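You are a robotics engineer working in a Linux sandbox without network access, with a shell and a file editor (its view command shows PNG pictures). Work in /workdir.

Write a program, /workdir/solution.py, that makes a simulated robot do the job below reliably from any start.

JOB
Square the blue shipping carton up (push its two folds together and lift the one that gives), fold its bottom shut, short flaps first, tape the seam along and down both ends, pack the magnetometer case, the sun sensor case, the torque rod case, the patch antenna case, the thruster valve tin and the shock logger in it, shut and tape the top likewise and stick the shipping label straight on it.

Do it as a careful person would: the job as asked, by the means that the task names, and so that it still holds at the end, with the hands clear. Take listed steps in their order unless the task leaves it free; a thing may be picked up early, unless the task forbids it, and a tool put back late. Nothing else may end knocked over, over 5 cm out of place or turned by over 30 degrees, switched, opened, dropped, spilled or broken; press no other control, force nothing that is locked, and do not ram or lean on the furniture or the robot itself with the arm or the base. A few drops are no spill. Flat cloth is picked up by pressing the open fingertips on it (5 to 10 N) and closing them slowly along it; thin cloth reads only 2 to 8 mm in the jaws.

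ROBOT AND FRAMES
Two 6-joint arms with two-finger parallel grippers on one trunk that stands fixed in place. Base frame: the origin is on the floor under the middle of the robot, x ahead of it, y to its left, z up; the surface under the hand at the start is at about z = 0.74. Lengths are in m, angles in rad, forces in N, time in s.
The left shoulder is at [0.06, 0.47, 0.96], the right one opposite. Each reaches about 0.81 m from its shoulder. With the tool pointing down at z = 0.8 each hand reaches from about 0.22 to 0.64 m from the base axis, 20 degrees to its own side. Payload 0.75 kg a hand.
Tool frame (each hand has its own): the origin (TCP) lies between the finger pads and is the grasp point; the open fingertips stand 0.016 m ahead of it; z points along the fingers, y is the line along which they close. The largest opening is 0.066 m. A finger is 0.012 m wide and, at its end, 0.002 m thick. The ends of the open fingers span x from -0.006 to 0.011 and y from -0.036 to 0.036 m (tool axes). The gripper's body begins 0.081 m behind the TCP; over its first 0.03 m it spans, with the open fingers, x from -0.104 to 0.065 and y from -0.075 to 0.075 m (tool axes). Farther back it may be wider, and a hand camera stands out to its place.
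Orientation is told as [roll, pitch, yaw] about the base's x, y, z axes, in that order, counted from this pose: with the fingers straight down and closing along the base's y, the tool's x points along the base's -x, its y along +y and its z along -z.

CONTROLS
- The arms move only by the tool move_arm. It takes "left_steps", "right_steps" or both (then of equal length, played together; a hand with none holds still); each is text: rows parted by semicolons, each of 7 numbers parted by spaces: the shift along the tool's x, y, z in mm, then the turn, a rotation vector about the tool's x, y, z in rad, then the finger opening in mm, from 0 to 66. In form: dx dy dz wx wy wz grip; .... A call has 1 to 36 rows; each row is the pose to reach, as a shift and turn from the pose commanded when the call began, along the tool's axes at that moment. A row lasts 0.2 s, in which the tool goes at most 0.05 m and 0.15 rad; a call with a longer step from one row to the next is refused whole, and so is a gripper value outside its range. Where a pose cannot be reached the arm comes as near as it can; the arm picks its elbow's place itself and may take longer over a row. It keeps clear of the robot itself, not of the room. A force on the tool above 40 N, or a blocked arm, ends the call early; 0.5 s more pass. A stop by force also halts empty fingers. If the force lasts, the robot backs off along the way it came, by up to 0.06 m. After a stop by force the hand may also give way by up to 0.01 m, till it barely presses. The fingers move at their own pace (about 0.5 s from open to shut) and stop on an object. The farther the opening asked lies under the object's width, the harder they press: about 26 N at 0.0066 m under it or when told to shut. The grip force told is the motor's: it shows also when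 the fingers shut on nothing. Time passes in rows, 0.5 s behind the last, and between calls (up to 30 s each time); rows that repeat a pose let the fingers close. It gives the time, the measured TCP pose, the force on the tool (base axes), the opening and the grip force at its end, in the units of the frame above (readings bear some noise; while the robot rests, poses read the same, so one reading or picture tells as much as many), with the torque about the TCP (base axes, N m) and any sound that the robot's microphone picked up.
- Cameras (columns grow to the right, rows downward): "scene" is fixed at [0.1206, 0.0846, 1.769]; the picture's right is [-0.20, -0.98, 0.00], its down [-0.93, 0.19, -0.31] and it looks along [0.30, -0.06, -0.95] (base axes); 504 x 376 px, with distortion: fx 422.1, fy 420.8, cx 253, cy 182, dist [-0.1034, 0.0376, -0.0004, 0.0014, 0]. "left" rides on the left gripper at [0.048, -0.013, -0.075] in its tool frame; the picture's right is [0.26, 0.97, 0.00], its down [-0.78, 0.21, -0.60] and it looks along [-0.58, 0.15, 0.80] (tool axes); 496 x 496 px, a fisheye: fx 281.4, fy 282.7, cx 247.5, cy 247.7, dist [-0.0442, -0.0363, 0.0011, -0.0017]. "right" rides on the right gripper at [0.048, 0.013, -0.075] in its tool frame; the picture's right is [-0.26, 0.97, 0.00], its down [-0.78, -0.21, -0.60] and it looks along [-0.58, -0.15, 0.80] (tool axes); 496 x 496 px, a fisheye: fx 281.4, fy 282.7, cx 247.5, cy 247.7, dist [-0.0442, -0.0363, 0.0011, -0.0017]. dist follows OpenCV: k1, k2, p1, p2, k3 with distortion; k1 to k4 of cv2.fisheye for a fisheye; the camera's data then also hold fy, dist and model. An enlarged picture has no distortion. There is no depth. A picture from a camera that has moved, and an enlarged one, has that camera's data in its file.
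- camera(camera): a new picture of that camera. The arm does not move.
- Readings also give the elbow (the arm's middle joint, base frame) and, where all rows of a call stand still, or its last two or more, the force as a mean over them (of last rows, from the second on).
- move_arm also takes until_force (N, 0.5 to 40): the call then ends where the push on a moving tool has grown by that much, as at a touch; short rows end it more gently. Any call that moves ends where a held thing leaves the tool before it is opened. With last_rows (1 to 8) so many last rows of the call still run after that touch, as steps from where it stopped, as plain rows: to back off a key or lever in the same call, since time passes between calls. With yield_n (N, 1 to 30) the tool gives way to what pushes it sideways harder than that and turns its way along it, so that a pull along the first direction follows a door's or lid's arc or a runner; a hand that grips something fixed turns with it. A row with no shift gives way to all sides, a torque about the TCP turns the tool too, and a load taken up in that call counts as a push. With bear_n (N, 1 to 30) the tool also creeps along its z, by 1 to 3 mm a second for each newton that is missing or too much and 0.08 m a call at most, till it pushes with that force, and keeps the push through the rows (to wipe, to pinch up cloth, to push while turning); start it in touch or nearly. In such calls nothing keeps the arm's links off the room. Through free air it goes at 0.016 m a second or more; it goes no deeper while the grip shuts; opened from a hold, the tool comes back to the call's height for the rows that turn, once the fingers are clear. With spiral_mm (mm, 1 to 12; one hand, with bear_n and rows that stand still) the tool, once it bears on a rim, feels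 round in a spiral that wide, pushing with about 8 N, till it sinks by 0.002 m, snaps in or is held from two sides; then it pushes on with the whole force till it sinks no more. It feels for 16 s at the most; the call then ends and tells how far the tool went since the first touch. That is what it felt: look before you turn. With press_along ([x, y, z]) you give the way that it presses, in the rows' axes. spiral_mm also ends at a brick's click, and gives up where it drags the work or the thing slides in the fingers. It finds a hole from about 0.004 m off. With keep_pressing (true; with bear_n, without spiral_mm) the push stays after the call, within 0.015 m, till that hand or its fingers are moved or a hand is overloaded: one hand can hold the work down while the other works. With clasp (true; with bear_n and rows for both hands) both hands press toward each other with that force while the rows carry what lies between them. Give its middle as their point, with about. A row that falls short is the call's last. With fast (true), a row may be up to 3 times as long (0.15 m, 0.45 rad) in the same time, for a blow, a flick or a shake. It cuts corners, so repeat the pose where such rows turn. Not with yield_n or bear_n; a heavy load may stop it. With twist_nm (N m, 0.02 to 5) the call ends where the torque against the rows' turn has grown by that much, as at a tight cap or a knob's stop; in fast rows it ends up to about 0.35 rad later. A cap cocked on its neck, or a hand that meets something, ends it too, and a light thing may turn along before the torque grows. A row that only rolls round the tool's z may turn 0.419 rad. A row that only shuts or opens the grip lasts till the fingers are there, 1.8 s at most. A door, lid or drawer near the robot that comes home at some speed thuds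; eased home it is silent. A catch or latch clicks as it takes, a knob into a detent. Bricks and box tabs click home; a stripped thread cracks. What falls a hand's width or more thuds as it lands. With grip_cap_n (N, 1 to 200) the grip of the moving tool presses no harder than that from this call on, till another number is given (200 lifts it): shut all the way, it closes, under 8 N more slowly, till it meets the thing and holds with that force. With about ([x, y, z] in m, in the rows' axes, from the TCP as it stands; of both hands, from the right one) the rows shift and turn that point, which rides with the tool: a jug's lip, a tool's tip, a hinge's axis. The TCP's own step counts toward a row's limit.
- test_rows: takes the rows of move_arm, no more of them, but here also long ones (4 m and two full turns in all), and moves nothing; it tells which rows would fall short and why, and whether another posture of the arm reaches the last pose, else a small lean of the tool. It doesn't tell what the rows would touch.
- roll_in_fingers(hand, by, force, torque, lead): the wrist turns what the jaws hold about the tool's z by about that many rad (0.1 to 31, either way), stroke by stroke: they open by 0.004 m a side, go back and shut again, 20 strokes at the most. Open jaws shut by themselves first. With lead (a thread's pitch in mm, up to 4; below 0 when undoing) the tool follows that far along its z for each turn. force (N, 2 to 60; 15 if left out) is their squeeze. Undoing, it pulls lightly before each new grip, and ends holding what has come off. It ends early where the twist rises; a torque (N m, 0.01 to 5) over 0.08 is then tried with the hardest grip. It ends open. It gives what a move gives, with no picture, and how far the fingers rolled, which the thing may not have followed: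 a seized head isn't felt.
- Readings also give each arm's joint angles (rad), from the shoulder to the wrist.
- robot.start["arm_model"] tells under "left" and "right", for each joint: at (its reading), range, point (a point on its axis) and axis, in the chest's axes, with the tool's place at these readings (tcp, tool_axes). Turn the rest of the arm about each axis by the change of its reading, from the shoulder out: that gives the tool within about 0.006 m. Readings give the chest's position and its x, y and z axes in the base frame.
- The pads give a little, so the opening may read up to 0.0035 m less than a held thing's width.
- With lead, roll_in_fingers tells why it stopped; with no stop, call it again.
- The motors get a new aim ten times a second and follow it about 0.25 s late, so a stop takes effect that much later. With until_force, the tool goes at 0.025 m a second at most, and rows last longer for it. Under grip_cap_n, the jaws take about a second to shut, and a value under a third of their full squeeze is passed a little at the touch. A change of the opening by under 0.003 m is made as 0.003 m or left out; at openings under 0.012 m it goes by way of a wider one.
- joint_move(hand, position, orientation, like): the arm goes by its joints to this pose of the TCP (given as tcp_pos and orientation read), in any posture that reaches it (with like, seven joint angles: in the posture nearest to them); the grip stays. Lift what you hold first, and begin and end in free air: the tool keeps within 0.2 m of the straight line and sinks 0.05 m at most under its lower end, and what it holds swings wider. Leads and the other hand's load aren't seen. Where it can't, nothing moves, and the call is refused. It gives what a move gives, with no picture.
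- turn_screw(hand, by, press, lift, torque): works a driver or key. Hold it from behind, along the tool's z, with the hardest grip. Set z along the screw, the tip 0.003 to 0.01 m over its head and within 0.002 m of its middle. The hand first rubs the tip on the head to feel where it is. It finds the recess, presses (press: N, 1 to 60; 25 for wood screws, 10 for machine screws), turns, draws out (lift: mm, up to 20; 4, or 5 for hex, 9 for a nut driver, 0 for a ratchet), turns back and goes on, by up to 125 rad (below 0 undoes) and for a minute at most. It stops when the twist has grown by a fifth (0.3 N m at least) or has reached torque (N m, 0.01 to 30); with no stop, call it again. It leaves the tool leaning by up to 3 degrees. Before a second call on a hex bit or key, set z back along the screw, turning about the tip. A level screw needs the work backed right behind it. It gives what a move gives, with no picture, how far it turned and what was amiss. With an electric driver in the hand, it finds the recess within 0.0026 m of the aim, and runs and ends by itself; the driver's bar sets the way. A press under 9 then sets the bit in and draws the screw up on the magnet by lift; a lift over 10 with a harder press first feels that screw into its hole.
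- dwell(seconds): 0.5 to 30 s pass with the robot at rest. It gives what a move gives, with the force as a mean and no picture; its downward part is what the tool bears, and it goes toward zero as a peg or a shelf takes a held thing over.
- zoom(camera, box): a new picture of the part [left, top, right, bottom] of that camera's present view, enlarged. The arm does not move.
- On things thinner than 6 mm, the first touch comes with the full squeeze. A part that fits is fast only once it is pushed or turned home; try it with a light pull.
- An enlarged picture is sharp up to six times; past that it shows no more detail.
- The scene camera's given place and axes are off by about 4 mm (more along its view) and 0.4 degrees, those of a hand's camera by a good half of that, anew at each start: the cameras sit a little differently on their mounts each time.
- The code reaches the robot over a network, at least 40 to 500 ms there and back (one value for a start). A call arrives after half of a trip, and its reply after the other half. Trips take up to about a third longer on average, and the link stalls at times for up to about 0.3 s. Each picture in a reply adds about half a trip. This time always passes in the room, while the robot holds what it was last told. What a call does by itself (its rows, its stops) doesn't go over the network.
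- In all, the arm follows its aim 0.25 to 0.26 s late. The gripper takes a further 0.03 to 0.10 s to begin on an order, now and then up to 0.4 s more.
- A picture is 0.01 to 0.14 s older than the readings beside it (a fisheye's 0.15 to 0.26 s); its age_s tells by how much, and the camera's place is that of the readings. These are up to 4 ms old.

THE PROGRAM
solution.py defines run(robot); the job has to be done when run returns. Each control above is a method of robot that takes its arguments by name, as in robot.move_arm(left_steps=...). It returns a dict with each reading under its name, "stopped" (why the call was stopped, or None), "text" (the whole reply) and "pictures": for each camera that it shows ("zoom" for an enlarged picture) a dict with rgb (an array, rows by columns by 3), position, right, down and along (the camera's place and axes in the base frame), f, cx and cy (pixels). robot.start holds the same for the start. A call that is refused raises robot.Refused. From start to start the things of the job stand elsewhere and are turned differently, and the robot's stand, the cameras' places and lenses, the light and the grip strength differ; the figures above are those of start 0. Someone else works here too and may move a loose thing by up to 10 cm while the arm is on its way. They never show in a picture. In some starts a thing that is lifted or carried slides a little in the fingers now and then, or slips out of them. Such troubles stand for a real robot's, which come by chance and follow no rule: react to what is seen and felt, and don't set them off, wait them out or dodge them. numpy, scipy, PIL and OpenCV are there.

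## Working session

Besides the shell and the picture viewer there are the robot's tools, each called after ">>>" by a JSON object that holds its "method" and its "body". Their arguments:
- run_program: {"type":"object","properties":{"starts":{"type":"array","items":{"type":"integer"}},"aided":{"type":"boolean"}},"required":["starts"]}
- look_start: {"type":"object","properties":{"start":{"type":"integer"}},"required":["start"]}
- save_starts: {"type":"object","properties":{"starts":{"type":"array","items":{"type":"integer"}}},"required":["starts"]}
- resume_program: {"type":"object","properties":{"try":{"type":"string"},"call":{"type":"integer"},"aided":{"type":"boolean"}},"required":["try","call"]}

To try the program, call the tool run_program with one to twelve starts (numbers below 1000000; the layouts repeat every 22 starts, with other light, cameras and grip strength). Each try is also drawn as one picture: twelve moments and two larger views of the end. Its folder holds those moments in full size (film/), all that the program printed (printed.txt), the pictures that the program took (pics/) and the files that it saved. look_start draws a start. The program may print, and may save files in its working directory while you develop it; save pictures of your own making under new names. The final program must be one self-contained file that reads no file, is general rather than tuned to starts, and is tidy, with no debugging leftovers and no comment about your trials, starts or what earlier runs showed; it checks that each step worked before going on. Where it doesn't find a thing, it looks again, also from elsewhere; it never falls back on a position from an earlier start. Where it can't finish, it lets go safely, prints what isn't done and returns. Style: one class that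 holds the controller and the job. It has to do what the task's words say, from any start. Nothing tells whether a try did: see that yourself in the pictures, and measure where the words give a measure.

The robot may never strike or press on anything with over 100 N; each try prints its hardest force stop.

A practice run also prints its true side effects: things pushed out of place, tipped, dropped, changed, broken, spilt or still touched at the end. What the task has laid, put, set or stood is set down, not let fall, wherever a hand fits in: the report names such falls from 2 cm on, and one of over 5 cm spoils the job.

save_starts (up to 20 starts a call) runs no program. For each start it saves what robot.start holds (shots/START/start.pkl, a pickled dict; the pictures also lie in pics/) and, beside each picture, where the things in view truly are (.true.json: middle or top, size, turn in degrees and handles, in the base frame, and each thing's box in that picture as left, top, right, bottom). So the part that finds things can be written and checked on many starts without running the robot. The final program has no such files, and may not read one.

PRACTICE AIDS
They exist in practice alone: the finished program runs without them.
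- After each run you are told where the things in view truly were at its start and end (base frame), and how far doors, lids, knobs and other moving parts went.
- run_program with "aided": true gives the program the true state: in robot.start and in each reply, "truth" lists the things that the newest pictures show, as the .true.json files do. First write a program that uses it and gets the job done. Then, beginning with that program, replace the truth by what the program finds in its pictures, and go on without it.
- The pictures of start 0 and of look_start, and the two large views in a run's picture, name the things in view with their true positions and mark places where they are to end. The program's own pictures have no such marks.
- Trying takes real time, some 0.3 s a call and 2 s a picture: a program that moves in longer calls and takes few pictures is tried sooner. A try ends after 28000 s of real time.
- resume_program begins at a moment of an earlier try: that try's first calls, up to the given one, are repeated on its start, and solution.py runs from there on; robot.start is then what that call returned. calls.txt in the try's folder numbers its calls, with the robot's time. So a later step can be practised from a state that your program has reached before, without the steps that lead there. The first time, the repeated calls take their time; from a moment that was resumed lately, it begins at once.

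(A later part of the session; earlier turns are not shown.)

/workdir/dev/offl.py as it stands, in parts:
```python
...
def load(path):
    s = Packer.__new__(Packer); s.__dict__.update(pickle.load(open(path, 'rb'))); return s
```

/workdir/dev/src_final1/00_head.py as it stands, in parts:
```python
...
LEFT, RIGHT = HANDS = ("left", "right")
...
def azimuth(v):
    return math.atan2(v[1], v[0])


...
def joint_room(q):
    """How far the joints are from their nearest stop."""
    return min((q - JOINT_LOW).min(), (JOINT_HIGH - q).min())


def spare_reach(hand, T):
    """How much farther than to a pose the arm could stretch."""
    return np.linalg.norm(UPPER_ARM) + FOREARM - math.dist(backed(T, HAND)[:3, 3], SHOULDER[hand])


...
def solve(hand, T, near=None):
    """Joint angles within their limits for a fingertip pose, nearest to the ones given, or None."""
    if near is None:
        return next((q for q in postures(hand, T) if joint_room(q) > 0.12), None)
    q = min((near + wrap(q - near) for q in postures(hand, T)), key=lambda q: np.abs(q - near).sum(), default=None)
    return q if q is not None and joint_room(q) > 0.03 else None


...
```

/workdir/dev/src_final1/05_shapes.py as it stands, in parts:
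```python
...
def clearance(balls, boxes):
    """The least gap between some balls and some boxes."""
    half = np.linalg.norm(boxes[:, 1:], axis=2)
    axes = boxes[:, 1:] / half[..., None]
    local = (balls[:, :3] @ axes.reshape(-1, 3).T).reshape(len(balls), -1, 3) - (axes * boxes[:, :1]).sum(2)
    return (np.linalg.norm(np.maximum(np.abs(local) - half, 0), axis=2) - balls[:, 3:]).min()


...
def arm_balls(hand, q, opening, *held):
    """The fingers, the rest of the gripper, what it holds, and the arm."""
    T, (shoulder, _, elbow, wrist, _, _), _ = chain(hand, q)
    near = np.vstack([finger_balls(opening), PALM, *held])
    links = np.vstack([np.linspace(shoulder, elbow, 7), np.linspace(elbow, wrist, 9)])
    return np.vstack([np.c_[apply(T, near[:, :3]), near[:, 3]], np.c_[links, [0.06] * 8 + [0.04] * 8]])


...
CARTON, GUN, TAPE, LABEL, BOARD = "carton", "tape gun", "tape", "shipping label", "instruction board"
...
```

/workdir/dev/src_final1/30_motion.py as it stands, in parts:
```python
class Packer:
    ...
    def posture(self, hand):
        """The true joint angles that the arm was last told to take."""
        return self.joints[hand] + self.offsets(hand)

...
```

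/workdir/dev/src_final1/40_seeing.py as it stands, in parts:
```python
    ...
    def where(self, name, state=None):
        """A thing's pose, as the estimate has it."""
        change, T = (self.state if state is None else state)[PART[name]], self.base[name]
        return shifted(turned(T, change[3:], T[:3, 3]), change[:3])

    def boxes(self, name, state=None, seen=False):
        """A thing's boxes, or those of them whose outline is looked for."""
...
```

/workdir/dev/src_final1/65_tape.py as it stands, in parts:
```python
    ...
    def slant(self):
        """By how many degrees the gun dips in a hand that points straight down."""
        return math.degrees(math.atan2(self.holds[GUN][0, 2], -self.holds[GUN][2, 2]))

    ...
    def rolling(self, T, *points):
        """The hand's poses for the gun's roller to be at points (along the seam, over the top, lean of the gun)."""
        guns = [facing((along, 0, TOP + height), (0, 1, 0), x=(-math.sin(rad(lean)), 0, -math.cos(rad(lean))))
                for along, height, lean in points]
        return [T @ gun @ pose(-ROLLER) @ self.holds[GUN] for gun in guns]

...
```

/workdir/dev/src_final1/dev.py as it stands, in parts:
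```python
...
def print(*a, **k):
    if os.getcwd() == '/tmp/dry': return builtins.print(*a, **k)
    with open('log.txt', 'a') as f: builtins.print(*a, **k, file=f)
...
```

```bash
cd /workdir; cat src/dev.py src/tr.py src/dry.py src/dry_more.py src/dryall.sh; sed -n 1,143p src/75_label.py
```

```text
import pickle, time
from PIL import Image
np.set_printoptions(precision=3, suppress=True, linewidth=200)
import builtins, os
def print(*a, **k):
    if os.getcwd() == '/tmp/dry': return builtins.print(*a, **k)
    with open('log.txt', 'a') as f: builtins.print(*a, **k, file=f)
NAMES = {'blue shipping carton': CARTON, 'red tape gun': GUN}
class Dev(Packer):
    def __init__(s, robot, resumed=False):
        s.n = 0; s.truth = {}; s.views = []; s.note(robot.start)
        if resumed: s.robot = robot; s.reading = robot.start
        else: super().__init__(robot)
    def note(s, r):
        for t in r.get('truth', []) or []: s.truth[NAMES.get(t['name'], t['name'].replace('blue shipping carton ', ''))] = t
    def call(s, control, **k):
        s.n += 1; r = super().call(control, **k); s.note(r)
        if 'heard' in r.get('text', ''): print('      <%d %s>' % (s.n, r.get('heard')))
        if 'out of reach' in r.get('text', ''): print('SHORT', s.n, [l for l in r['text'].split('\n') if 'out of reach' in l])
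        if r.get('stopped'): s.show('STOP ' + str(r['stopped'])[:100])
        return r
    def show(s, tag=''):
        o = f"[{s.n}] t={s.reading['time']:.0f} {tag}"
        for h in HANDS:
            o += f" | {h[0]} {s.at(h)[:3,3]} e{np.round(s.lag(h)*1000).astype(int)} F{np.round(s.reading[h+'_force']).astype(int)} g{s.gap(h)*1000:.1f}" + (f"/{s.reading[h+'_grip_force']:.0f}" if s.reading[h+'_grip_force'] > 2 else '')
        print(o)
    def save(s, name):
        pickle.dump({k: v for k, v in s.__dict__.items() if k not in ('robot', 'reading', 'views')}, open(name + '.pkl', 'wb')); print('checkpoint', name, 'call', s.n)
    def checkpoint(s, name): s.last = np.r_[s.reading['time'], s.reading['left_tcp_pos'], s.reading['right_tcp_pos']]; s.save(name)
    def restore(s, path):
        f = Packer.__new__(Packer); f.hold_still = lambda h: None
        try: Packer.__init__(f, s.robot)
        except Exception: pass
        del f.hold_still; s.__dict__.update(f.__dict__); s.__dict__.update(pickle.load(open(path, "rb")))
    def view(s, camera, points=None, margin=0.03):
        v = super().view(camera, points, margin); v['n'] = s.n; s.views.append(v); return v
    def drawn(s, name, view, state):
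        v = dict(view, pose=s.true_camera(view, state)[0]); im = v['rgb'].copy(); im[v['hidden'] > 0] += np.uint8([25, 0, 0]) * (im[v['hidden'] > 0] < 200)
        b = s.boxes(name, state, True); e, sh, _ = rim(v, b)
        for u in project(v, rim_points(b, e, sh)): cv2.circle(im, tuple(np.round(u * 8).astype(int).tolist()), 8, (0, 255, 0), -1, shift=3)
        return im
    def fit(s, name, view, reach, *a):
        r = super().fit(name, view, reach, *a); T = s.where(name, r[1])
        if getattr(s, 'quiet', 0): return r
        Image.fromarray(s.drawn(name, view, r[1])).save(f"f{view['n']:04d}_{name.split()[0]}.png")
        print(f"  [{view['n']}] fit {name.split()[0]} {view['camera']} {r[0]:.2f} {T[:3,3]} {math.degrees(azimuth(T[:3,0])):.1f}", np.round(np.degrees(r[1][PART[FOLDS]])) if name == CARTON else '', np.round(np.degrees(r[1][PART['zero', view['camera']]] + r[1][PART['play', view['camera']]]), 1) if view['camera'] in HANDS else '')
        return r
    def shot(s, name, cam=SCENE, p=None, r=0.22):
        v = s.view(cam, p, r)
        if name: Image.fromarray(v['rgb']).save(name + '.png')
        return v
    def told(s, tag=''):
        c = s.truth.get(CARTON); g = s.truth.get(GUN)
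        print(tag, 'truth', c and (c['centre'], c['yaw'], c['tilt']), ' '.join(''.join(w[0] for w in k.split()) + f"={v['now']:.0f}" for k, v in s.truth.items() if 'now' in v), *(('gun', g['centre'], g['yaw'], g['tilt']) if g and getattr(s, 'gunlog', 0) else ()))
    def rep(s, name=None, p=(0.38, -0.02, 0.9), r=0.22): s.show(); s.shot(name, SCENE, p, r); s.told(name or '')
    def move(s, paths, speed=0.15, rest=0, **o):
        r = super().move(paths, speed, rest, **o); s.show('mv'); return r
    def easiest(s, what, *a, **k):
        r = super().easiest(what, *a, **k); print('  easiest', what, r[0], {h: np.round(q, 1) for h, q in r[1].items()}); return r
import traceback, re, glob, json
def stages(robot, *steps, load=None):
    s = Dev(robot, bool(load))
    if load:
        st = re.search(r'start(\d+)', os.environ.get('DRY', '') or os.getcwd()); st = st and st.group(1)
        for f in sorted(glob.glob(f'/workdir/runs/*/{load}.pkl'))[::-1]:
            d = pickle.load(open(f, 'rb'))
            if os.environ.get('DRY') and f'start{st}/' in f or not os.environ.get('DRY') and np.allclose(d['last'][1:], np.r_[robot.start['left_tcp_pos'], robot.start['right_tcp_pos']], atol=0.002) and abs(d['last'][0] - robot.start['time']) < 31: s.restore(f); print('from', f); break
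        else: raise SystemExit('no checkpoint')
        if os.environ.get('DRY'): s.call('dwell', seconds=0.5)
    try:
        for i, step in enumerate(steps):
            print('==', getattr(step, '__name__', step)); s.whys = 0 if i == len(steps) - 1 - int(os.environ.get('BACK', 0)) or not os.environ.get('DRY') else 99
            if isinstance(step, str) and step[0] == '>': s.last = np.r_[s.reading['time'], s.reading['left_tcp_pos'], s.reading['right_tcp_pos']]; s.save(step[1:])
            elif isinstance(step, str): getattr(s, step)(); s.told()
            else: step(s); s.told()
    except Exception: print(traceback.format_exc()[-900:])
    s.show('end'); return s
def why(s, hand, poses, *but, opening=None):
    o = []
    for q in postures(hand, poses[0]):
        w = dict(room=9, reach=9, bend=9, gap=(9, ''))
        for i, T in enumerate(poses):
            q = solve(hand, T, q)
            if q is None: w['lost'] = i; break
            b = arm_balls(hand, q, s.grip[hand] if opening is None else opening, *s.held[hand])
            g = min([(round(clearance(b, x), 3), n[:6], i) for n, x in {**s.fixtures, **{n: s.boxes(n) for n in s.base}}.items() if n not in but])
            w.update(room=round(min(w['room'], joint_room(q)), 2), reach=round(min(w['reach'], spare_reach(hand, T)), 3), bend=round(min(w['bend'], abs(q[4])), 2), gap=min(w['gap'], g))
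        o.append(str(w).replace('np.float64', ''))
    return ' || '.join(o)
def brief(c): return [brief(v) for v in c] if isinstance(c, tuple) else c if isinstance(c, str) else 'T' if np.ndim(c) > 1 else np.round(c, 3).tolist()
def easiest_dev(s, what, choices, paths, *but, **k):
    choices = list(choices)
    try: r = Packer.easiest(s, what, choices, paths, *but, **k)
    except Failed:
        if k.get('least') or not what and not os.environ.get('THEN') or os.environ.get('WHAT', '') not in what: raise
        s.whys = getattr(s, 'whys', 0) + 1
        for c in choices[::1 + len(choices) // int(os.environ.get('WHY', 4))] * (s.whys <= int(os.environ.get('WHYS', 0 if os.environ.get('DRY') else 2))):
            for h, p in paths(c).items(): print('   why', brief(c), h, why(s, h, p, *but, opening=k.get('opening')))
        raise
    if not what: return r
    e = {h: round(rehearse(h, p, s.room(h, *HANDS, *but, opening=k.get('opening'), laden=k.get('laden', True)), r[1][h])[0], 2) for h, p in paths(r[0]).items()}
    s.lines = getattr(s, 'lines', {}); s.lines[what, tuple(r[1])] = ('  easiest', what, brief(r[0]), {h[0]: (float(e[h]), np.round(q, 1).tolist()) for h, q in r[1].items()}); return r
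Dev.easiest = easiest_dev

def travel_dev(s, *a, **k):
    for l in getattr(s, 'lines', {}).values(): print(*l)
    s.lines = {}; return Packer.travel(s, *a, **k)
Dev.travel = travel_dev

def upper_side_dev(s, T):
    r = Packer.upper_side(s, T); view = s.views[-1]
    middle = upright((*placed(T, s.hull())[0, 0, :2], TABLE + 0.18), azimuth(T[:3, 0]))
    top = apply(middle, level_grid((-0.09, -0.066), (0.09, 0.066), 0.003, 0))
    print('  UPPER', r, 'expected', round(T[2, 2]), [round(float(sample(likeness(name, view), project(view, top)).mean()), 3) for name in (TAPE, LABEL)])
    return r
Dev.upper_side = upper_side_dev

def looks_like_dev(s, name, points, camera=SCENE, margin=0.03):
    r = Packer.looks_like(s, name, points, camera, margin)
    if name != TAPE and not os.environ.get('DRY'):
        v = s.views[-1]; im = v['rgb'].copy(); like = likeness(name, v)
        for u in project(v, points): cv2.circle(im, tuple(np.round(u * 8).astype(int).tolist()), 8, (0, 255, 0), -1, shift=3)
        Image.fromarray(np.hstack([im, np.uint8(np.dstack([like * 255] * 3))])).save(f"k{s.n:04d}_{name.split()[0]}.png"); print('  LIKE', s.n, name, camera, '%.2f' % r.mean())
    return r
Dev.looks_like = looks_like_dev

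def slide_flat_dev(s): print('NOTE slide_flat', s.where(CARTON)[:2, 3]); r = Packer.slide_flat(s); print('NOTE to', s.where(CARTON)[:2, 3]); return r
Dev.slide_flat = slide_flat_dev

def see_held_dev(s, name, *a):
    r = Packer.see_held(s, name, *a)
    if name == LABEL and r: L = inverse(s.label_spot()) @ s.at(RIGHT) @ inverse(s.holds[LABEL]); print('LINE', round(math.degrees(azimuth(L[:3, 1]) - SQUARE), 1), L[:3, 3])
    return r
Dev.see_held = see_held_dev

def find_edge_dev(s):
    r = Packer.find_edge(s); print('EDGE', round(r, 3), s.views[-1]['camera']); Image.fromarray(s.views[-1]['rgb']).save('edge.png')
    if globals().get('BOTH_EDGES'):
        for camera in HANDS:
            s.look_from_above(camera, vec(0.34, 0.8 * SHOULDER[camera][1], TABLE), 0.25); view = s.view(camera, EDGE_STRIP[::20, ::20])
            view['hidden'] = view['hidden'] | silhouette(view, s.boxes(CARTON)); print('EDGE', camera, table_edge(view), (~out_of_sight(view, project(view, EDGE_STRIP)).any(1)).sum()); Image.fromarray(view['rgb']).save(f'edge_{camera}.png'); s.park(camera)
    return r
Dev.find_edge = find_edge_dev
def traced(fn, p=(0.4, -0.05, 0.85), split=0):
    def go(s):
        s.quiet = 0; m = s.move
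        def mv(paths, *a, **k):
            n = max(len(v) if isinstance(v, list) else 0 for v in paths.values())
            for i in range(0, n, split) if split and n > split else [None]:
                r = m(paths if i is None else {h: v[i:i + split] for h, v in paths.items()}, *a, **k)
                s.shot(f'm{s.n:03d}' if getattr(s, 'pics', 0) else None, SCENE, p, 0.25); s.told('     ')
                if not r: break
            return r
        s.move = mv
        try: fn(s)
        finally: del s.move
    go.__name__ = getattr(fn, '__name__', 'go')
    return go
def q(s): s.quiet = 1
def pics(s): s.pics = 1
#!/usr/bin/env python3
# dry run of solution.py on an ideal robot that always sees what it expects: checks reach, clearance and row sizes
import sys, pickle, json, os, numpy as np
st=int(sys.argv[1]); os.environ['DRY']=f'start{st}'; exec(open(os.environ.get('SOL','/workdir/solution.py')).read())
S0=pickle.load(open(f'/workdir/shots/{st}/start.pkl','rb')); TR={t['name']:t for t in json.load(open(f'/workdir/shots/{st}/pics/000_scene.true.json'))['things']}
class R:
    class Refused(Exception): pass
    def __init__(s): s.start=dict(S0); s.t=0
    def rep(s):
        r={k:v for k,v in s.start.items() if k!='pictures'}; r.update(stopped=None,time=s.t,text=''); p=s.p
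        for h in HANDS:
            if h not in p.joints: continue
            T=backed(forward(h,p.joints[h]),TIP); r[h+'_tcp_pos']=list(T[:3,3]); r[h+'_orientation']=list(Rotation.from_matrix(T[:3,:3]@FINGERS_DOWN).as_euler('xyz')); r[h+'_joint angles']=list(np.insert(p.joints[h]*JOINT_SIGN[h],2,0)); r[h+'_finger_gap']=p.grip[h]
        return r
    def move_arm(s,**k): s.t+=0.2*max(len(v.split(';')) for n,v in k.items() if 'steps' in n)+0.7; return s.rep()
    def joint_move(s,**k): return s.rep()
    def dwell(s,seconds): s.t+=seconds; return s.rep()
    def zoom(s,camera,box):
        p=dict(s.start['pictures'][camera])
        if camera in HANDS: T=forward(camera,s.p.joints[camera])@s.p.mounts[camera]; p.update(position=T[:3,3],right=T[:3,0],down=T[:3,1],along=T[:3,2])
        return dict(s.rep(),pictures={'zoom':p})
_init=Dev.__init__
def init(s,robot,*a): robot.p=s; _init(s,robot,*a)
Dev.__init__=init; Dev.fit=lambda s,n,v,r,*a:(1,s.state.copy(),s.doubt.copy()); Dev.told=lambda s,t='':None
_send=Packer.send
def send(s,rows,**o):
    for h in rows:
        d=np.abs(np.diff([s.joints[h]]+[q for q,_ in rows[h]],axis=0)).max()
        if d>0.45: print('JUMP',h,d)
    return _send(s,rows,**o)
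Packer.send=send
def layout():
    A=pickle.load(open('/workdir/dev/layouts.pkl','rb'))
    if not os.environ.get('LAY'): return A[st]
    g=np.random.default_rng(int(os.environ['LAY']))
    while 1:
        a,b,c=g.integers(22,size=3); L=dict(A[a]); dy=A[a]['foot'][1]-A[b]['foot'][1]; dx=A[a]['edge']-A[b]['edge']
        L[CARTON]=np.add(A[b][CARTON],(dx*g.random(),dy,0))+g.normal(0,(0.012,0.015,5)); L[GUN]=np.add(A[a][GUN],g.normal(0,(0.012,0.015,8))); L[LABEL]=np.add(A[a][LABEL],g.normal(0,(0.01,0.01,10)))
        x,y,t=L[CARTON]; u=-heading(rad(t)); B=[placed(facing(vec(x,y,TABLE)-u*0.085,np.cross(UP,u),x=u),carton_boxes(rad(2),np.zeros(4),0))]
        if corners(B[0])[...,0].min()<L['edge']-0.06: continue
        B+=[placed(upright((*L['foot'][:2],TABLE+0.002),L['foot'][2]),SHAPES[BOARD]),placed(upright((*L[GUN][:2],TABLE+0.029),rad(L[GUN][2])),SHAPES[GUN]),placed(upright((*L[LABEL][:2],TABLE+0.075),rad(L[LABEL][2]+90)),FEEDER)]
        if min(clearance(balls_round(B[i]),B[j]) for i,j in((0,1),(0,2),(2,3),(0,3)))<0.008: continue
        for n in g.permutation(list(ITEMS)):
            n=str(n)
            for _ in range(200):
                c=g.integers(22); m=list(ITEMS)[g.integers(6)]; p=np.add(A[c][m],(0,A[a]['foot'][1]-A[c]['foot'][1],0))+g.normal(0,(0.008,0.008,90))
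                b=placed(upright((*p[:2],TABLE+HEIGHTS[n]),rad(p[2])),SHAPES[n])
                if L['edge']+0.035<p[0]<0.68 and -0.18<p[1]<0.51 and clearance(balls_round(b),np.vstack(B))>0.018: L[n]=p; B.append(b); break
            else: break
        else: print('LAYOUT',{k[:4]:np.round(v,3).tolist() for k,v in L.items()}); return L
def survey(s):
    L=layout(); s.park(RIGHT,LEFT); x,y,a=L[CARTON]; u=-heading(rad(a)); s.forget(FOLDS,[.003]*5,(rad(2),0,0,0,0)); s.expect(CARTON,facing(vec(x,y,TABLE)-u*0.085,np.cross(UP,u),x=u))
    for n in (*ITEMS,GUN,LABEL): x,y,a=L[n]; s.expect(n,upright((x,y,TABLE+HEIGHTS[n]),rad(a+90*(n==LABEL))))
    s.fixtures['feeder']=placed(s.where(LABEL),FEEDER); s.edge=L['edge']; s.expect(BOARD,upright((*L['foot'][:2],TABLE+0.002),L['foot'][2]))
Dev.survey=survey; Dev.calibrate=lambda s:None
if len(sys.argv)<3: Dev.show=lambda s,t='':None
if os.path.exists('/workdir/src/dry_more.py'): exec(open('/workdir/src/dry_more.py').read())
os.makedirs('/tmp/dry',exist_ok=True); os.chdir('/tmp/dry'); r=R(); run(r); print('dry end',st,r.t)
import textwrap
_SRC=open(os.environ.get('SOL','/workdir/solution.py')).read()
def patch(name,*pairs):
    i=_SRC.index('    def '+name+'('); m=re.search(r'\n(    def |    # ---|\S)',_SRC[i+8:]); src=textwrap.dedent(_SRC[i:i+8+m.start()])
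    for a,b in pairs:
        assert a in src,(name,a); src=src.replace(a,b)
    exec(src,globals()); setattr(Packer,name,globals()[name])
patch('lift_fold',(' and span() > LENGTH + WIDTH - 0.015',''),(' and 0.005 < before - span() < 0.028',''))
_roll=Packer.roll
Packer.roll=lambda s,*a,**k:_roll(s,*a,**k) or True
patch('press_roller',('(trails(point + inward * depth) - free > (0.009, 0.0004)).any()','trails(point + inward * depth) is not None and depth > 0.03'))
Packer.looks_like=lambda s,n,p,*a,**k:np.full(len(p),float(n==TAPE))
patch('pick',('abs(self.gap(hand) - width) > 0.006','False'))
Packer.gap=lambda s,h:max(s.reading[h+'_finger_gap'],{GUN:0.0216,LABEL:0,None:0}.get(s.holding[h],min(ITEMS.get(s.holding[h],(0,0))[:2])))
patch('grasp_handle',('abs(self.gap(RIGHT) - 0.022) > 0.004','False'))

Packer.line_up=lambda s:None
Packer.upper_side=Dev.upper_side=lambda s,T: round(T[2,2])
#!/bin/bash
# dryall.sh [starts]: last lines of dry runs
for s in ${@:-0 1 2 3 4 5 6 7 8 9 10 11 12 13 14 15 16 17 18 19 20 21}; do echo $s; done | OMP_NUM_THREADS=1 OPENBLAS_NUM_THREADS=1 xargs -P2 -I{} sh -c '/workdir/src/dry.py {} > /tmp/dry/out{}.txt 2>&1'
for s in ${@:-0 1 2 3 4 5 6 7 8 9 10 11 12 13 14 15 16 17 18 19 20 21}; do echo "$s: $(grep '^==' /tmp/dry/out$s.txt | tail -1) $(grep -h 'Mishap\|Failed\|Error\|JUMP\|^NOTE' /tmp/dry/out$s.txt | head -${N:-3} | tr '\n' ' ') $(tail -1 /tmp/dry/out$s.txt | cut -c1-16)"; done

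    # ------------------------------------------------------------ labelling

    def at_label(self, L, along, up, pitch, skew):
        """The right hand, with one finger over the other, at the near end of a label."""
        tip = vec(along - LABEL_SIZE[0] / 2, 0, up)
        return L @ pointing(tip, vec(1, 0, 0), 90 - pitch, x=(0, 1, 0)) @ pitched(skew)

    def peeling(self, choice):
        """The right hand's poses: three on the way to the label's end, one at it, and three on the way up."""
        return [self.at_label(self.where(LABEL), along, up, *choice) for along, up in
                ((-0.06, 0.06), (-0.035, 0.01), (-0.01, 0), (0.012, -0.003), (0, 0.02), (-0.03, 0.07), (-0.1, 0.14))]

    def label_spot(self):
        """The label's place: along the middle of the near flap."""
        return self.where(CARTON) @ pose((0, 0.04, TOP))

    def laying(self, height, back=0.0, pitch=25):
        """The right hand, so high over the carton, with the label's far end in its place."""
        along = LABEL_SIZE[0] - math.sqrt(0.01 - height ** 2) - back
        return self.at_label(self.label_spot() @ self.amends, along, height, pitch, self.skew)

    def lowering(self):
        """The right hand's poses while the label comes down on the carton, its far end first."""
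        poses = [self.laying(height) for height in (0.06, 0.05, 0.04, 0.03, 0.02, 0.012)]
        return [shifted(poses[0], UP * 0.03), *poses]

    def take_label(self):
        """Pinch the end of the label that stands out from its feeder, and peel it off."""
        chosen, self.amends = [], pose()

        def can_lay(skew):
            self.skew = skew
            return rehearse(RIGHT, self.lowering())[0] > 0.2

        def plan():
            skews = filter(can_lay, (0, 15, -15, 22, -30))
            choices = [(pitch, skew) for skew in skews for pitch in (35, 42, 28, 50, 22)]
            chosen[:] = self.easiest("take the label", choices, lambda choice: {RIGHT: self.peeling(choice)},
                                     LABEL, "feeder", opening=0.024, most=0.5)
            return {RIGHT: (chosen[1][RIGHT], OPEN)}

        try:
            plan()
        except Failed:
            self.slide_shut(self.rated(self.spots([place for place in ASLANT if place[2] < 140])))
        self.approach(LABEL, plan)
        path = self.peeling(chosen[0])
        self.move({RIGHT: [path[1], (path[2], 0.024)]}, 0.06)
        self.move({RIGHT: path[3]}, 0.03, rest=1)
        self.set_grip({RIGHT: 0})
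        self.move({RIGHT: path[4:6]}, 0.03)
        self.move({RIGHT: path[6]}, 0.05)
        self.hold(RIGHT, LABEL, inverse(self.where(LABEL)) @ path[3])
        self.skew, self.peeled = chosen[0][1], (self.posture(RIGHT), path)

    def check_feeder(self):
        """See that the label has come off with the hand, which has to be out of the way by now."""
        L = self.taken_from[LABEL]
        if self.looks_like(LABEL, apply(L, circle(np.zeros(3), 0.025)), margin=0.15).mean() > 0.5:
            self.expect(LABEL, L, 0.005, 0.05)
            self.let_go(RIGHT, OPEN)
            raise Failed("the label is still on its feeder")

    def line_up(self):
        """Turn and shift the hand till the label, which may have slid in the fingers, is seen over its place."""
        self.holds[LABEL] = self.at_label(pose(), 0.012, 0, -DROOP, self.skew)
        for _ in range(3):
            if not self.see_held(LABEL, RIGHT, SCENE, vec(0.008, 0.002, 0.005, 0.15, 0.1, 0.02)):
                return
            L = inverse(self.label_spot()) @ self.at(RIGHT) @ inverse(self.holds[LABEL])
            turn, before = azimuth(L[:3, 1]) - SQUARE, self.amends
            if abs(turn) < rad(2) and abs(L[1, 3]) < 0.004:
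                return
            self.amends = shifted(turned(before, -UP * turn, L[:3, 3]), (0, -L[1, 3], 0))
            if not rehearse(RIGHT, self.lowering(), start=self.posture(RIGHT))[0]:
                self.amends = blend(before, self.amends, 0.3)
            self.move({RIGHT: self.lowering()[0]}, 0.03, rest=1)

    def return_label(self):
        """Lay the held label back on its feeder, the way it came."""
        q, path = self.peeled
        self.travel(RIGHT, q)
        self.move({RIGHT: path[5:2:-1]}, 0.03)
        self.let_go(RIGHT, 0.024)
        self.move({RIGHT: path[2::-1]}, 0.05)

    def press_label(self, *alongs):
        """Press the label on with the left fingertips, at places along its middle."""
        L = self.label_spot() if self.holding[RIGHT] else self.where(LABEL)

        def finger(along, up, turn, tilt):
            return L @ pointing(vec(along, 0, up), heading(SQUARE + rad(turn)), tilt, x=(1, 0, 0))

        def path(choice):
            return {LEFT: [finger(alongs[0], 0.06, *choice), finger(alongs[-1], 0, *choice)]}

        choices = itertools.product((30, 50, 70), (40, 50))
        choice, q = self.easiest("press the label on", choices, path, CARTON, LABEL, opening=0, most=0.5)
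        self.travel(LEFT, q[LEFT], 0)
        for along in alongs:
            over, near, on = [finger(along, up, *choice) for up in (0.025, 0.008, 0)]
            self.move({LEFT: [over, near]}, 0.06)
            self.move({LEFT: self.pressing(LEFT, on, -UP * 8)}, 0.03, rest=2)
            self.move({LEFT: over}, 0.06)
        self.move({LEFT: finger(alongs[-1], 0.06, *choice)})

    def press_fallen_label(self):
        """Press on a label that has slipped out of the fingers, if it has come to lie on the carton."""
        self.expect(LABEL, self.label_spot(), 0.02, 0.2)
        if not (self.see(LABEL, SCENE, 0.015) or self.see(LABEL, SCENE, 0.04)):
            raise Failed("the label has fallen beside its place")
        self.press_label(0.038, 0.005)

    def lay_label(self):
        """Lay the label's far end on the near flap, press that on, and let go of the other."""
        self.see_carton()
        if LABEL in self.fallen:
            return self.press_fallen_label()
        if not self.holding[RIGHT]:
            self.take_label()
        q = self.easiest("lay the label", [0], lambda _: {RIGHT: self.lowering()}, CARTON, laden=False)[1]
        self.travel(RIGHT, q[RIGHT])
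        self.check_feeder()
        self.line_up()
        self.move({RIGHT: self.lowering()[1:]}, 0.03)
        self.press_label(0.038, 0.005)
        self.let_go(RIGHT, 0.012)
        self.expect(LABEL, self.label_spot(), 0.01, 0.1)

    def smooth_label(self):
        """Slide the right hand off the label's end, and press that end on."""
        if apart(self.aim(RIGHT), self.lowering()[-1])[0] < 0.01:
            self.move({RIGHT: [self.laying(0.012, 0.03, 36), self.laying(0.04, 0.045, 46)]}, 0.04)
        self.press_label(-0.038)
        self.park(*HANDS)

    def check_label(self):
        self.see_carton()
        if not self.see(LABEL, SCENE, 0.015):
            raise Failed("the label isn't seen on the carton")
        if apart(self.where(LABEL), self.where(CARTON))[1] > rad(8):
            raise Failed("the label is crooked")
```

```bash
cd /workdir; sed -n 120,213p src/10_sight.py; cat > /tmp/a1.py <<'E'
exec(open('/workdir/dev/offl.py').read())
for st in (198,197,190):
    s=load(f'/workdir/runs/154_start{st}/s14.pkl')
    T=s.where(CARTON); print(st, T[:3,3], math.degrees(azimuth(T[:3,0])), s.slant(), s.holding)
    for lean in (66,70,74,78,82):
        for h in (-0.058,-0.048):
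            P=s.rolling(T,(0.155,-0.005,lean),(0.135,h,lean))
            q=solve(RIGHT,P[1], s.posture(RIGHT))
            if q is None: print(lean,h,'none'); continue
            b=arm_balls(RIGHT,q,0,*s.held[RIGHT]); b0=arm_balls(RIGHT,q,0.022)
            f=lambda b: sorted([(round(float(clearance(b,x)),3),n[:6]) for n,x in {**s.fixtures,**{n:s.boxes(n) for n in s.base}}.items()])[:3]
            print(lean,h,'room %.2f reach %.3f'%(joint_room(q),spare_reach(RIGHT,P[1])), f(b), f(b0))
E
python3 /tmp/a1.py
```

```text
            if 0.25 < np.median(lid.max(1)) < 0.58 and np.median(np.ptp(lid, axis=1)) < 0.2:
                yield middle


def likeness(name, view):
    """How much each pixel looks like a thing, from 0 to 1. Colours are taken relative to the light table."""
    image = cv2.GaussianBlur(view["rgb"].astype(np.float32), (0, 0), 0.7)
    plain = image[np.ptp(image, axis=2) < 0.25 * image.max(2)]
    if len(plain) > 1000:
        image = image * 160 / np.percentile(plain, 75, axis=0).astype(np.float32)
    hue, saturation, value = cv2.split(cv2.cvtColor(image / 160, cv2.COLOR_RGB2HSV))
    if name == TIN:
        grey = np.clip((0.75 - value) / 0.22, 0, 1) * np.clip((0.25 - saturation) / 0.1, 0, 1) * (value > 0.28)
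        for middle in tin_lids(view, image):
            lid, near = [filled(grey.shape, [project(view, circle(middle, radius))]) > 0 for radius in (0.024, 0.036)]
            grey[near] = lid[near]
        return grey
    if name == LABEL:
        return np.clip((image.min(2) / 160 - 0.4) / 0.45, 0, 1)
    saturation *= value / (value + 0.08)
    vivid, dark = np.clip((saturation - 0.15) / 0.2, 0, 1), np.clip((0.55 - value) / 0.25, 0, 1)
    own = dark * (value < 0.3) * (1 - vivid)
    if name != ANTENNA:
        own = vivid * np.clip((HUES[name][1] - np.abs(wrap(hue - HUES[name][0], 360))) / 5, 0, 1)
    if name in (*ITEMS, BOARD):
        band = 2 + int(0.005 * view["f"] / (view["pose"][2, 3] - TABLE))
        return np.maximum(vivid, dark) * (cv2.dilate(cv2.blur(own, (2, 2)), None, iterations=band) > 0.3)
    return np.maximum(own, dark * (1 - vivid)) if name == GUN else own


def around(point, reach):
    """The square area round a point, as two corners."""
    return np.array([point[:2] - reach, point[:2] + reach])


def level_grid(low, high, cell, z):
    x, y = np.meshgrid(*[np.arange(a, b, cell) for a, b in zip(low, high)])
    return np.stack([x, y, np.full_like(x, z)], axis=2)


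def likely_places(view, like, boxes, middle, area, turns):
    """The best few (score, x, y, turn) in an area at which boxes, turned about a middle, would match a view."""
    size = np.linalg.norm(corners(boxes) - middle, axis=2).max()
    cell = max(0.0015, size / 60)
    half = int(1.6 * size / cell) + 5
    grid = level_grid(area[0] - half * cell, area[1] + half * cell, cell, middle[2])
    pixels = project(view, grid)
    level = sample(like, pixels) * (sample(view["hidden"], pixels) == 0)
    ray = grid.mean((0, 1)) - view["pose"][:3, 3]
    scores = []
    for turn in turns:
        points = (corners(boxes) - middle) @ rot(UP * turn).T
        mask = filled((2 * half + 1,) * 2, (points - points[..., 2:] * ray / ray[2])[..., :2] / cell + half) // 255
        inner, outer = mask - cv2.erode(mask, None, iterations=3), cv2.dilate(mask, None, iterations=4) - mask
        scores.append(cv2.filter2D(level, -1, inner / inner.sum() - outer / outer.sum())[half:-half, half:-half])
    best, places = np.max(scores, axis=0), []
    while len(places) < 3 and best.max() > 0.12:
        row, column = np.unravel_index(best.argmax(), best.shape)
        turn = turns[np.argmax([score[row, column] for score in scores])]
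        places.append((best[row, column], *grid[row + half, column + half, :2], turn))
        cv2.circle(best, (int(column), int(row)), half // 2, 0, -1)
    return places


def table_edge(view):
    """The x of the table's near edge, or None if too little of it is shown.

    It is the last place, going away from the robot, where the level grows much lighter.
    """
    pixels = project(view, EDGE_STRIP)
    pixels = pixels[~out_of_sight(view, pixels).any(1)]
    if len(pixels) < 80:
        return None
    light = sample(view["rgb"].max(2).astype(np.float32), pixels)
    rise = np.percentile(light[:, 5:] - light[:, :-5], 35, axis=0) / np.median(light[:, -10:])
    return EDGE_STRIP[0, 2 + np.flatnonzero(rise >= min(0.1, rise.max()))[-1], 0]


EDGE_STRIP = level_grid((0.15, -0.5), (0.38, 0.5), 0.002, TABLE)  # where the table's near edge is looked for


# What is estimated on the way: each arm's zero points and the play in its joints, each camera's shift and turn on
# its mount, each thing's shift and turn from where it was taken to be, and the carton's shear and upper flaps.
SCENE, FOLDS = "scene", "folds"
SPREADS = {FOLDS: np.ones(5), ("mount", SCENE): vec(0.003, 0.003, 0.006, 0.005, 0.005, 0.005),
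           **{("mount", hand): vec(0.0015, 0.0015, 0.0015, 0.003, 0.003, 0.003) for hand in HANDS},
           **{("zero", hand): vec(0.015, 0.012, 0.012, 0.045, 0.04, 0.04) for hand in HANDS},
           **{("play", hand): vec(0.003, 0.003, 0.003, 0.005, 0.005, 0.005) for hand in HANDS},
           **{name: np.ones(6) for name in (CARTON, *SHAPES)}}
PART = {key: slice(end - len(spread), end)
        for (key, spread), end in zip(SPREADS.items(), np.cumsum([len(s) for s in SPREADS.values()]))}
EXACT = 1e-4  # the spread of what is taken as known
ENOUGH = 0.55  # the share of its outline that has to fit for a thing to count as seen
LYING, STANDING = [0.15] + [0.02] * 4, [0.04] + [0.15] * 4  # how unsure a guess at the shear and the flaps is
198 [ 0.346 -0.133  0.792] 142.40470809507715 42.607440145442425 {'left': None, 'right': 'tape gun'}
66 -0.058 room 0.43 reach 0.108 [(-0.004, 'carton'), (-0.004, 'platfo'), (0.031, 'table')] [(0.011, 'platfo'), (0.14, 'table'), (0.172, 'carton')]
66 -0.048 room 0.45 reach 0.108 [(-0.004, 'carton'), (0.003, 'platfo'), (0.041, 'table')] [(0.021, 'platfo'), (0.15, 'table'), (0.176, 'carton')]
70 -0.058 room 0.36 reach 0.098 [(-0.004, 'carton'), (-0.004, 'platfo'), (0.031, 'table')] [(-0.001, 'platfo'), (0.13, 'table'), (0.176, 'carton')]
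70 -0.048 room 0.38 reach 0.099 [(-0.004, 'carton'), (-0.002, 'platfo'), (0.041, 'table')] [(0.004, 'platfo'), (0.14, 'table'), (0.179, 'carton')]
74 -0.058 room 0.29 reach 0.089 [(-0.012, 'platfo'), (-0.004, 'carton'), (0.031, 'table')] [(-0.012, 'platfo'), (0.12, 'table'), (0.179, 'carton')]
74 -0.048 room 0.31 reach 0.090 [(-0.009, 'platfo'), (-0.004, 'carton'), (0.041, 'table')] [(-0.009, 'platfo'), (0.13, 'table'), (0.182, 'carton')]
78 -0.058 room 0.22 reach 0.080 [(-0.012, 'platfo'), (-0.004, 'carton'), (0.031, 'table')] [(-0.012, 'platfo'), (0.11, 'table'), (0.183, 'carton')]
78 -0.048 room 0.25 reach 0.081 [(-0.012, 'platfo'), (-0.004, 'carton'), (0.041, 'table')] [(-0.012, 'platfo'), (0.12, 'table'), (0.185, 'carton')]
82 -0.058 room 0.15 reach 0.072 [(-0.014, 'platfo'), (-0.004, 'carton'), (0.031, 'table')] [(-0.014, 'platfo'), (0.101, 'table'), (0.187, 'carton')]
82 -0.048 room 0.18 reach 0.073 [(-0.012, 'platfo'), (-0.004, 'carton'), (0.041, 'table')] [(-0.012, 'platfo'), (0.109, 'table'), (0.188, 'carton')]
197 [ 0.348 -0.132  0.792] 142.88384537654062 42.982372393610746 {'left': None, 'right': 'tape gun'}
66 -0.058 room 0.44 reach 0.110 [(-0.004, 'carton'), (-0.004, 'platfo'), (0.031, 'table')] [(0.011, 'platfo'), (0.14, 'table'), (0.171, 'carton')]
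66 -0.048 room 0.46 reach 0.110 [(-0.004, 'carton'), (0.003, 'platfo'), (0.041, 'table')] [(0.021, 'platfo'), (0.149, 'table'), (0.175, 'carton')]
70 -0.058 room 0.37 reach 0.101 [(-0.004, 'carton'), (-0.004, 'platfo'), (0.031, 'table')] [(-0.001, 'platfo'), (0.13, 'table'), (0.175, 'carton')]
70 -0.048 room 0.39 reach 0.101 [(-0.004, 'carton'), (-0.002, 'platfo'), (0.041, 'table')] [(0.005, 'platfo'), (0.139, 'table'), (0.178, 'carton')]
74 -0.058 room 0.30 reach 0.092 [(-0.012, 'platfo'), (-0.004, 'carton'), (0.031, 'table')] [(-0.012, 'platfo'), (0.12, 'table'), (0.179, 'carton')]
74 -0.048 room 0.32 reach 0.092 [(-0.008, 'platfo'), (-0.004, 'carton'), (0.041, 'table')] [(-0.008, 'platfo'), (0.129, 'table'), (0.181, 'carton')]
78 -0.058 room 0.23 reach 0.083 [(-0.012, 'platfo'), (-0.004, 'carton'), (0.031, 'table')] [(-0.012, 'platfo'), (0.11, 'table'), (0.182, 'carton')]
78 -0.048 room 0.26 reach 0.084 [(-0.012, 'platfo'), (-0.004, 'carton'), (0.041, 'table')] [(-0.012, 'platfo'), (0.119, 'table'), (0.184, 'carton')]
82 -0.058 room 0.16 reach 0.074 [(-0.014, 'platfo'), (-0.004, 'carton'), (0.031, 'table')] [(-0.014, 'platfo'), (0.1, 'table'), (0.186, 'carton')]
82 -0.048 room 0.19 reach 0.076 [(-0.012, 'platfo'), (-0.004, 'carton'), (0.041, 'table')] [(-0.012, 'platfo'), (0.109, 'table'), (0.187, 'carton')]
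190 [ 0.325 -0.072  0.792] 145.24589064067916 41.87793817015194 {'left': None, 'right': 'tape gun'}
66 -0.058 room 0.29 reach 0.066 [(-0.004, 'carton'), (-0.004, 'platfo'), (0.031, 'table')] [(0.01, 'platfo'), (0.15, 'table'), (0.171, 'carton')]
66 -0.048 room 0.31 reach 0.066 [(-0.004, 'carton'), (0.003, 'platfo'), (0.041, 'table')] [(0.02, 'platfo'), (0.159, 'table'), (0.175, 'carton')]
70 -0.058 room 0.22 reach 0.056 [(-0.004, 'carton'), (-0.004, 'platfo'), (0.031, 'table')] [(-0.002, 'platfo'), (0.142, 'table'), (0.175, 'carton')]
70 -0.048 room 0.24 reach 0.057 [(-0.004, 'carton'), (-0.002, 'platfo'), (0.041, 'table')] [(0.004, 'platfo'), (0.151, 'table'), (0.178, 'carton')]
74 -0.058 room 0.15 reach 0.047 [(-0.012, 'platfo'), (-0.004, 'carton'), (0.031, 'table')] [(-0.012, 'platfo'), (0.134, 'table'), (0.179, 'carton')]
74 -0.048 room 0.17 reach 0.048 [(-0.009, 'platfo'), (-0.004, 'carton'), (0.041, 'table')] [(-0.009, 'platfo'), (0.143, 'table'), (0.181, 'carton')]
78 -0.058 room 0.07 reach 0.039 [(-0.012, 'platfo'), (-0.004, 'carton'), (0.031, 'table')] [(-0.012, 'platfo'), (0.126, 'table'), (0.183, 'carton')]
78 -0.048 room 0.10 reach 0.040 [(-0.012, 'platfo'), (-0.004, 'carton'), (0.041, 'table')] [(-0.012, 'platfo'), (0.134, 'table'), (0.184, 'carton')]
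82 -0.058 none
82 -0.048 none
```

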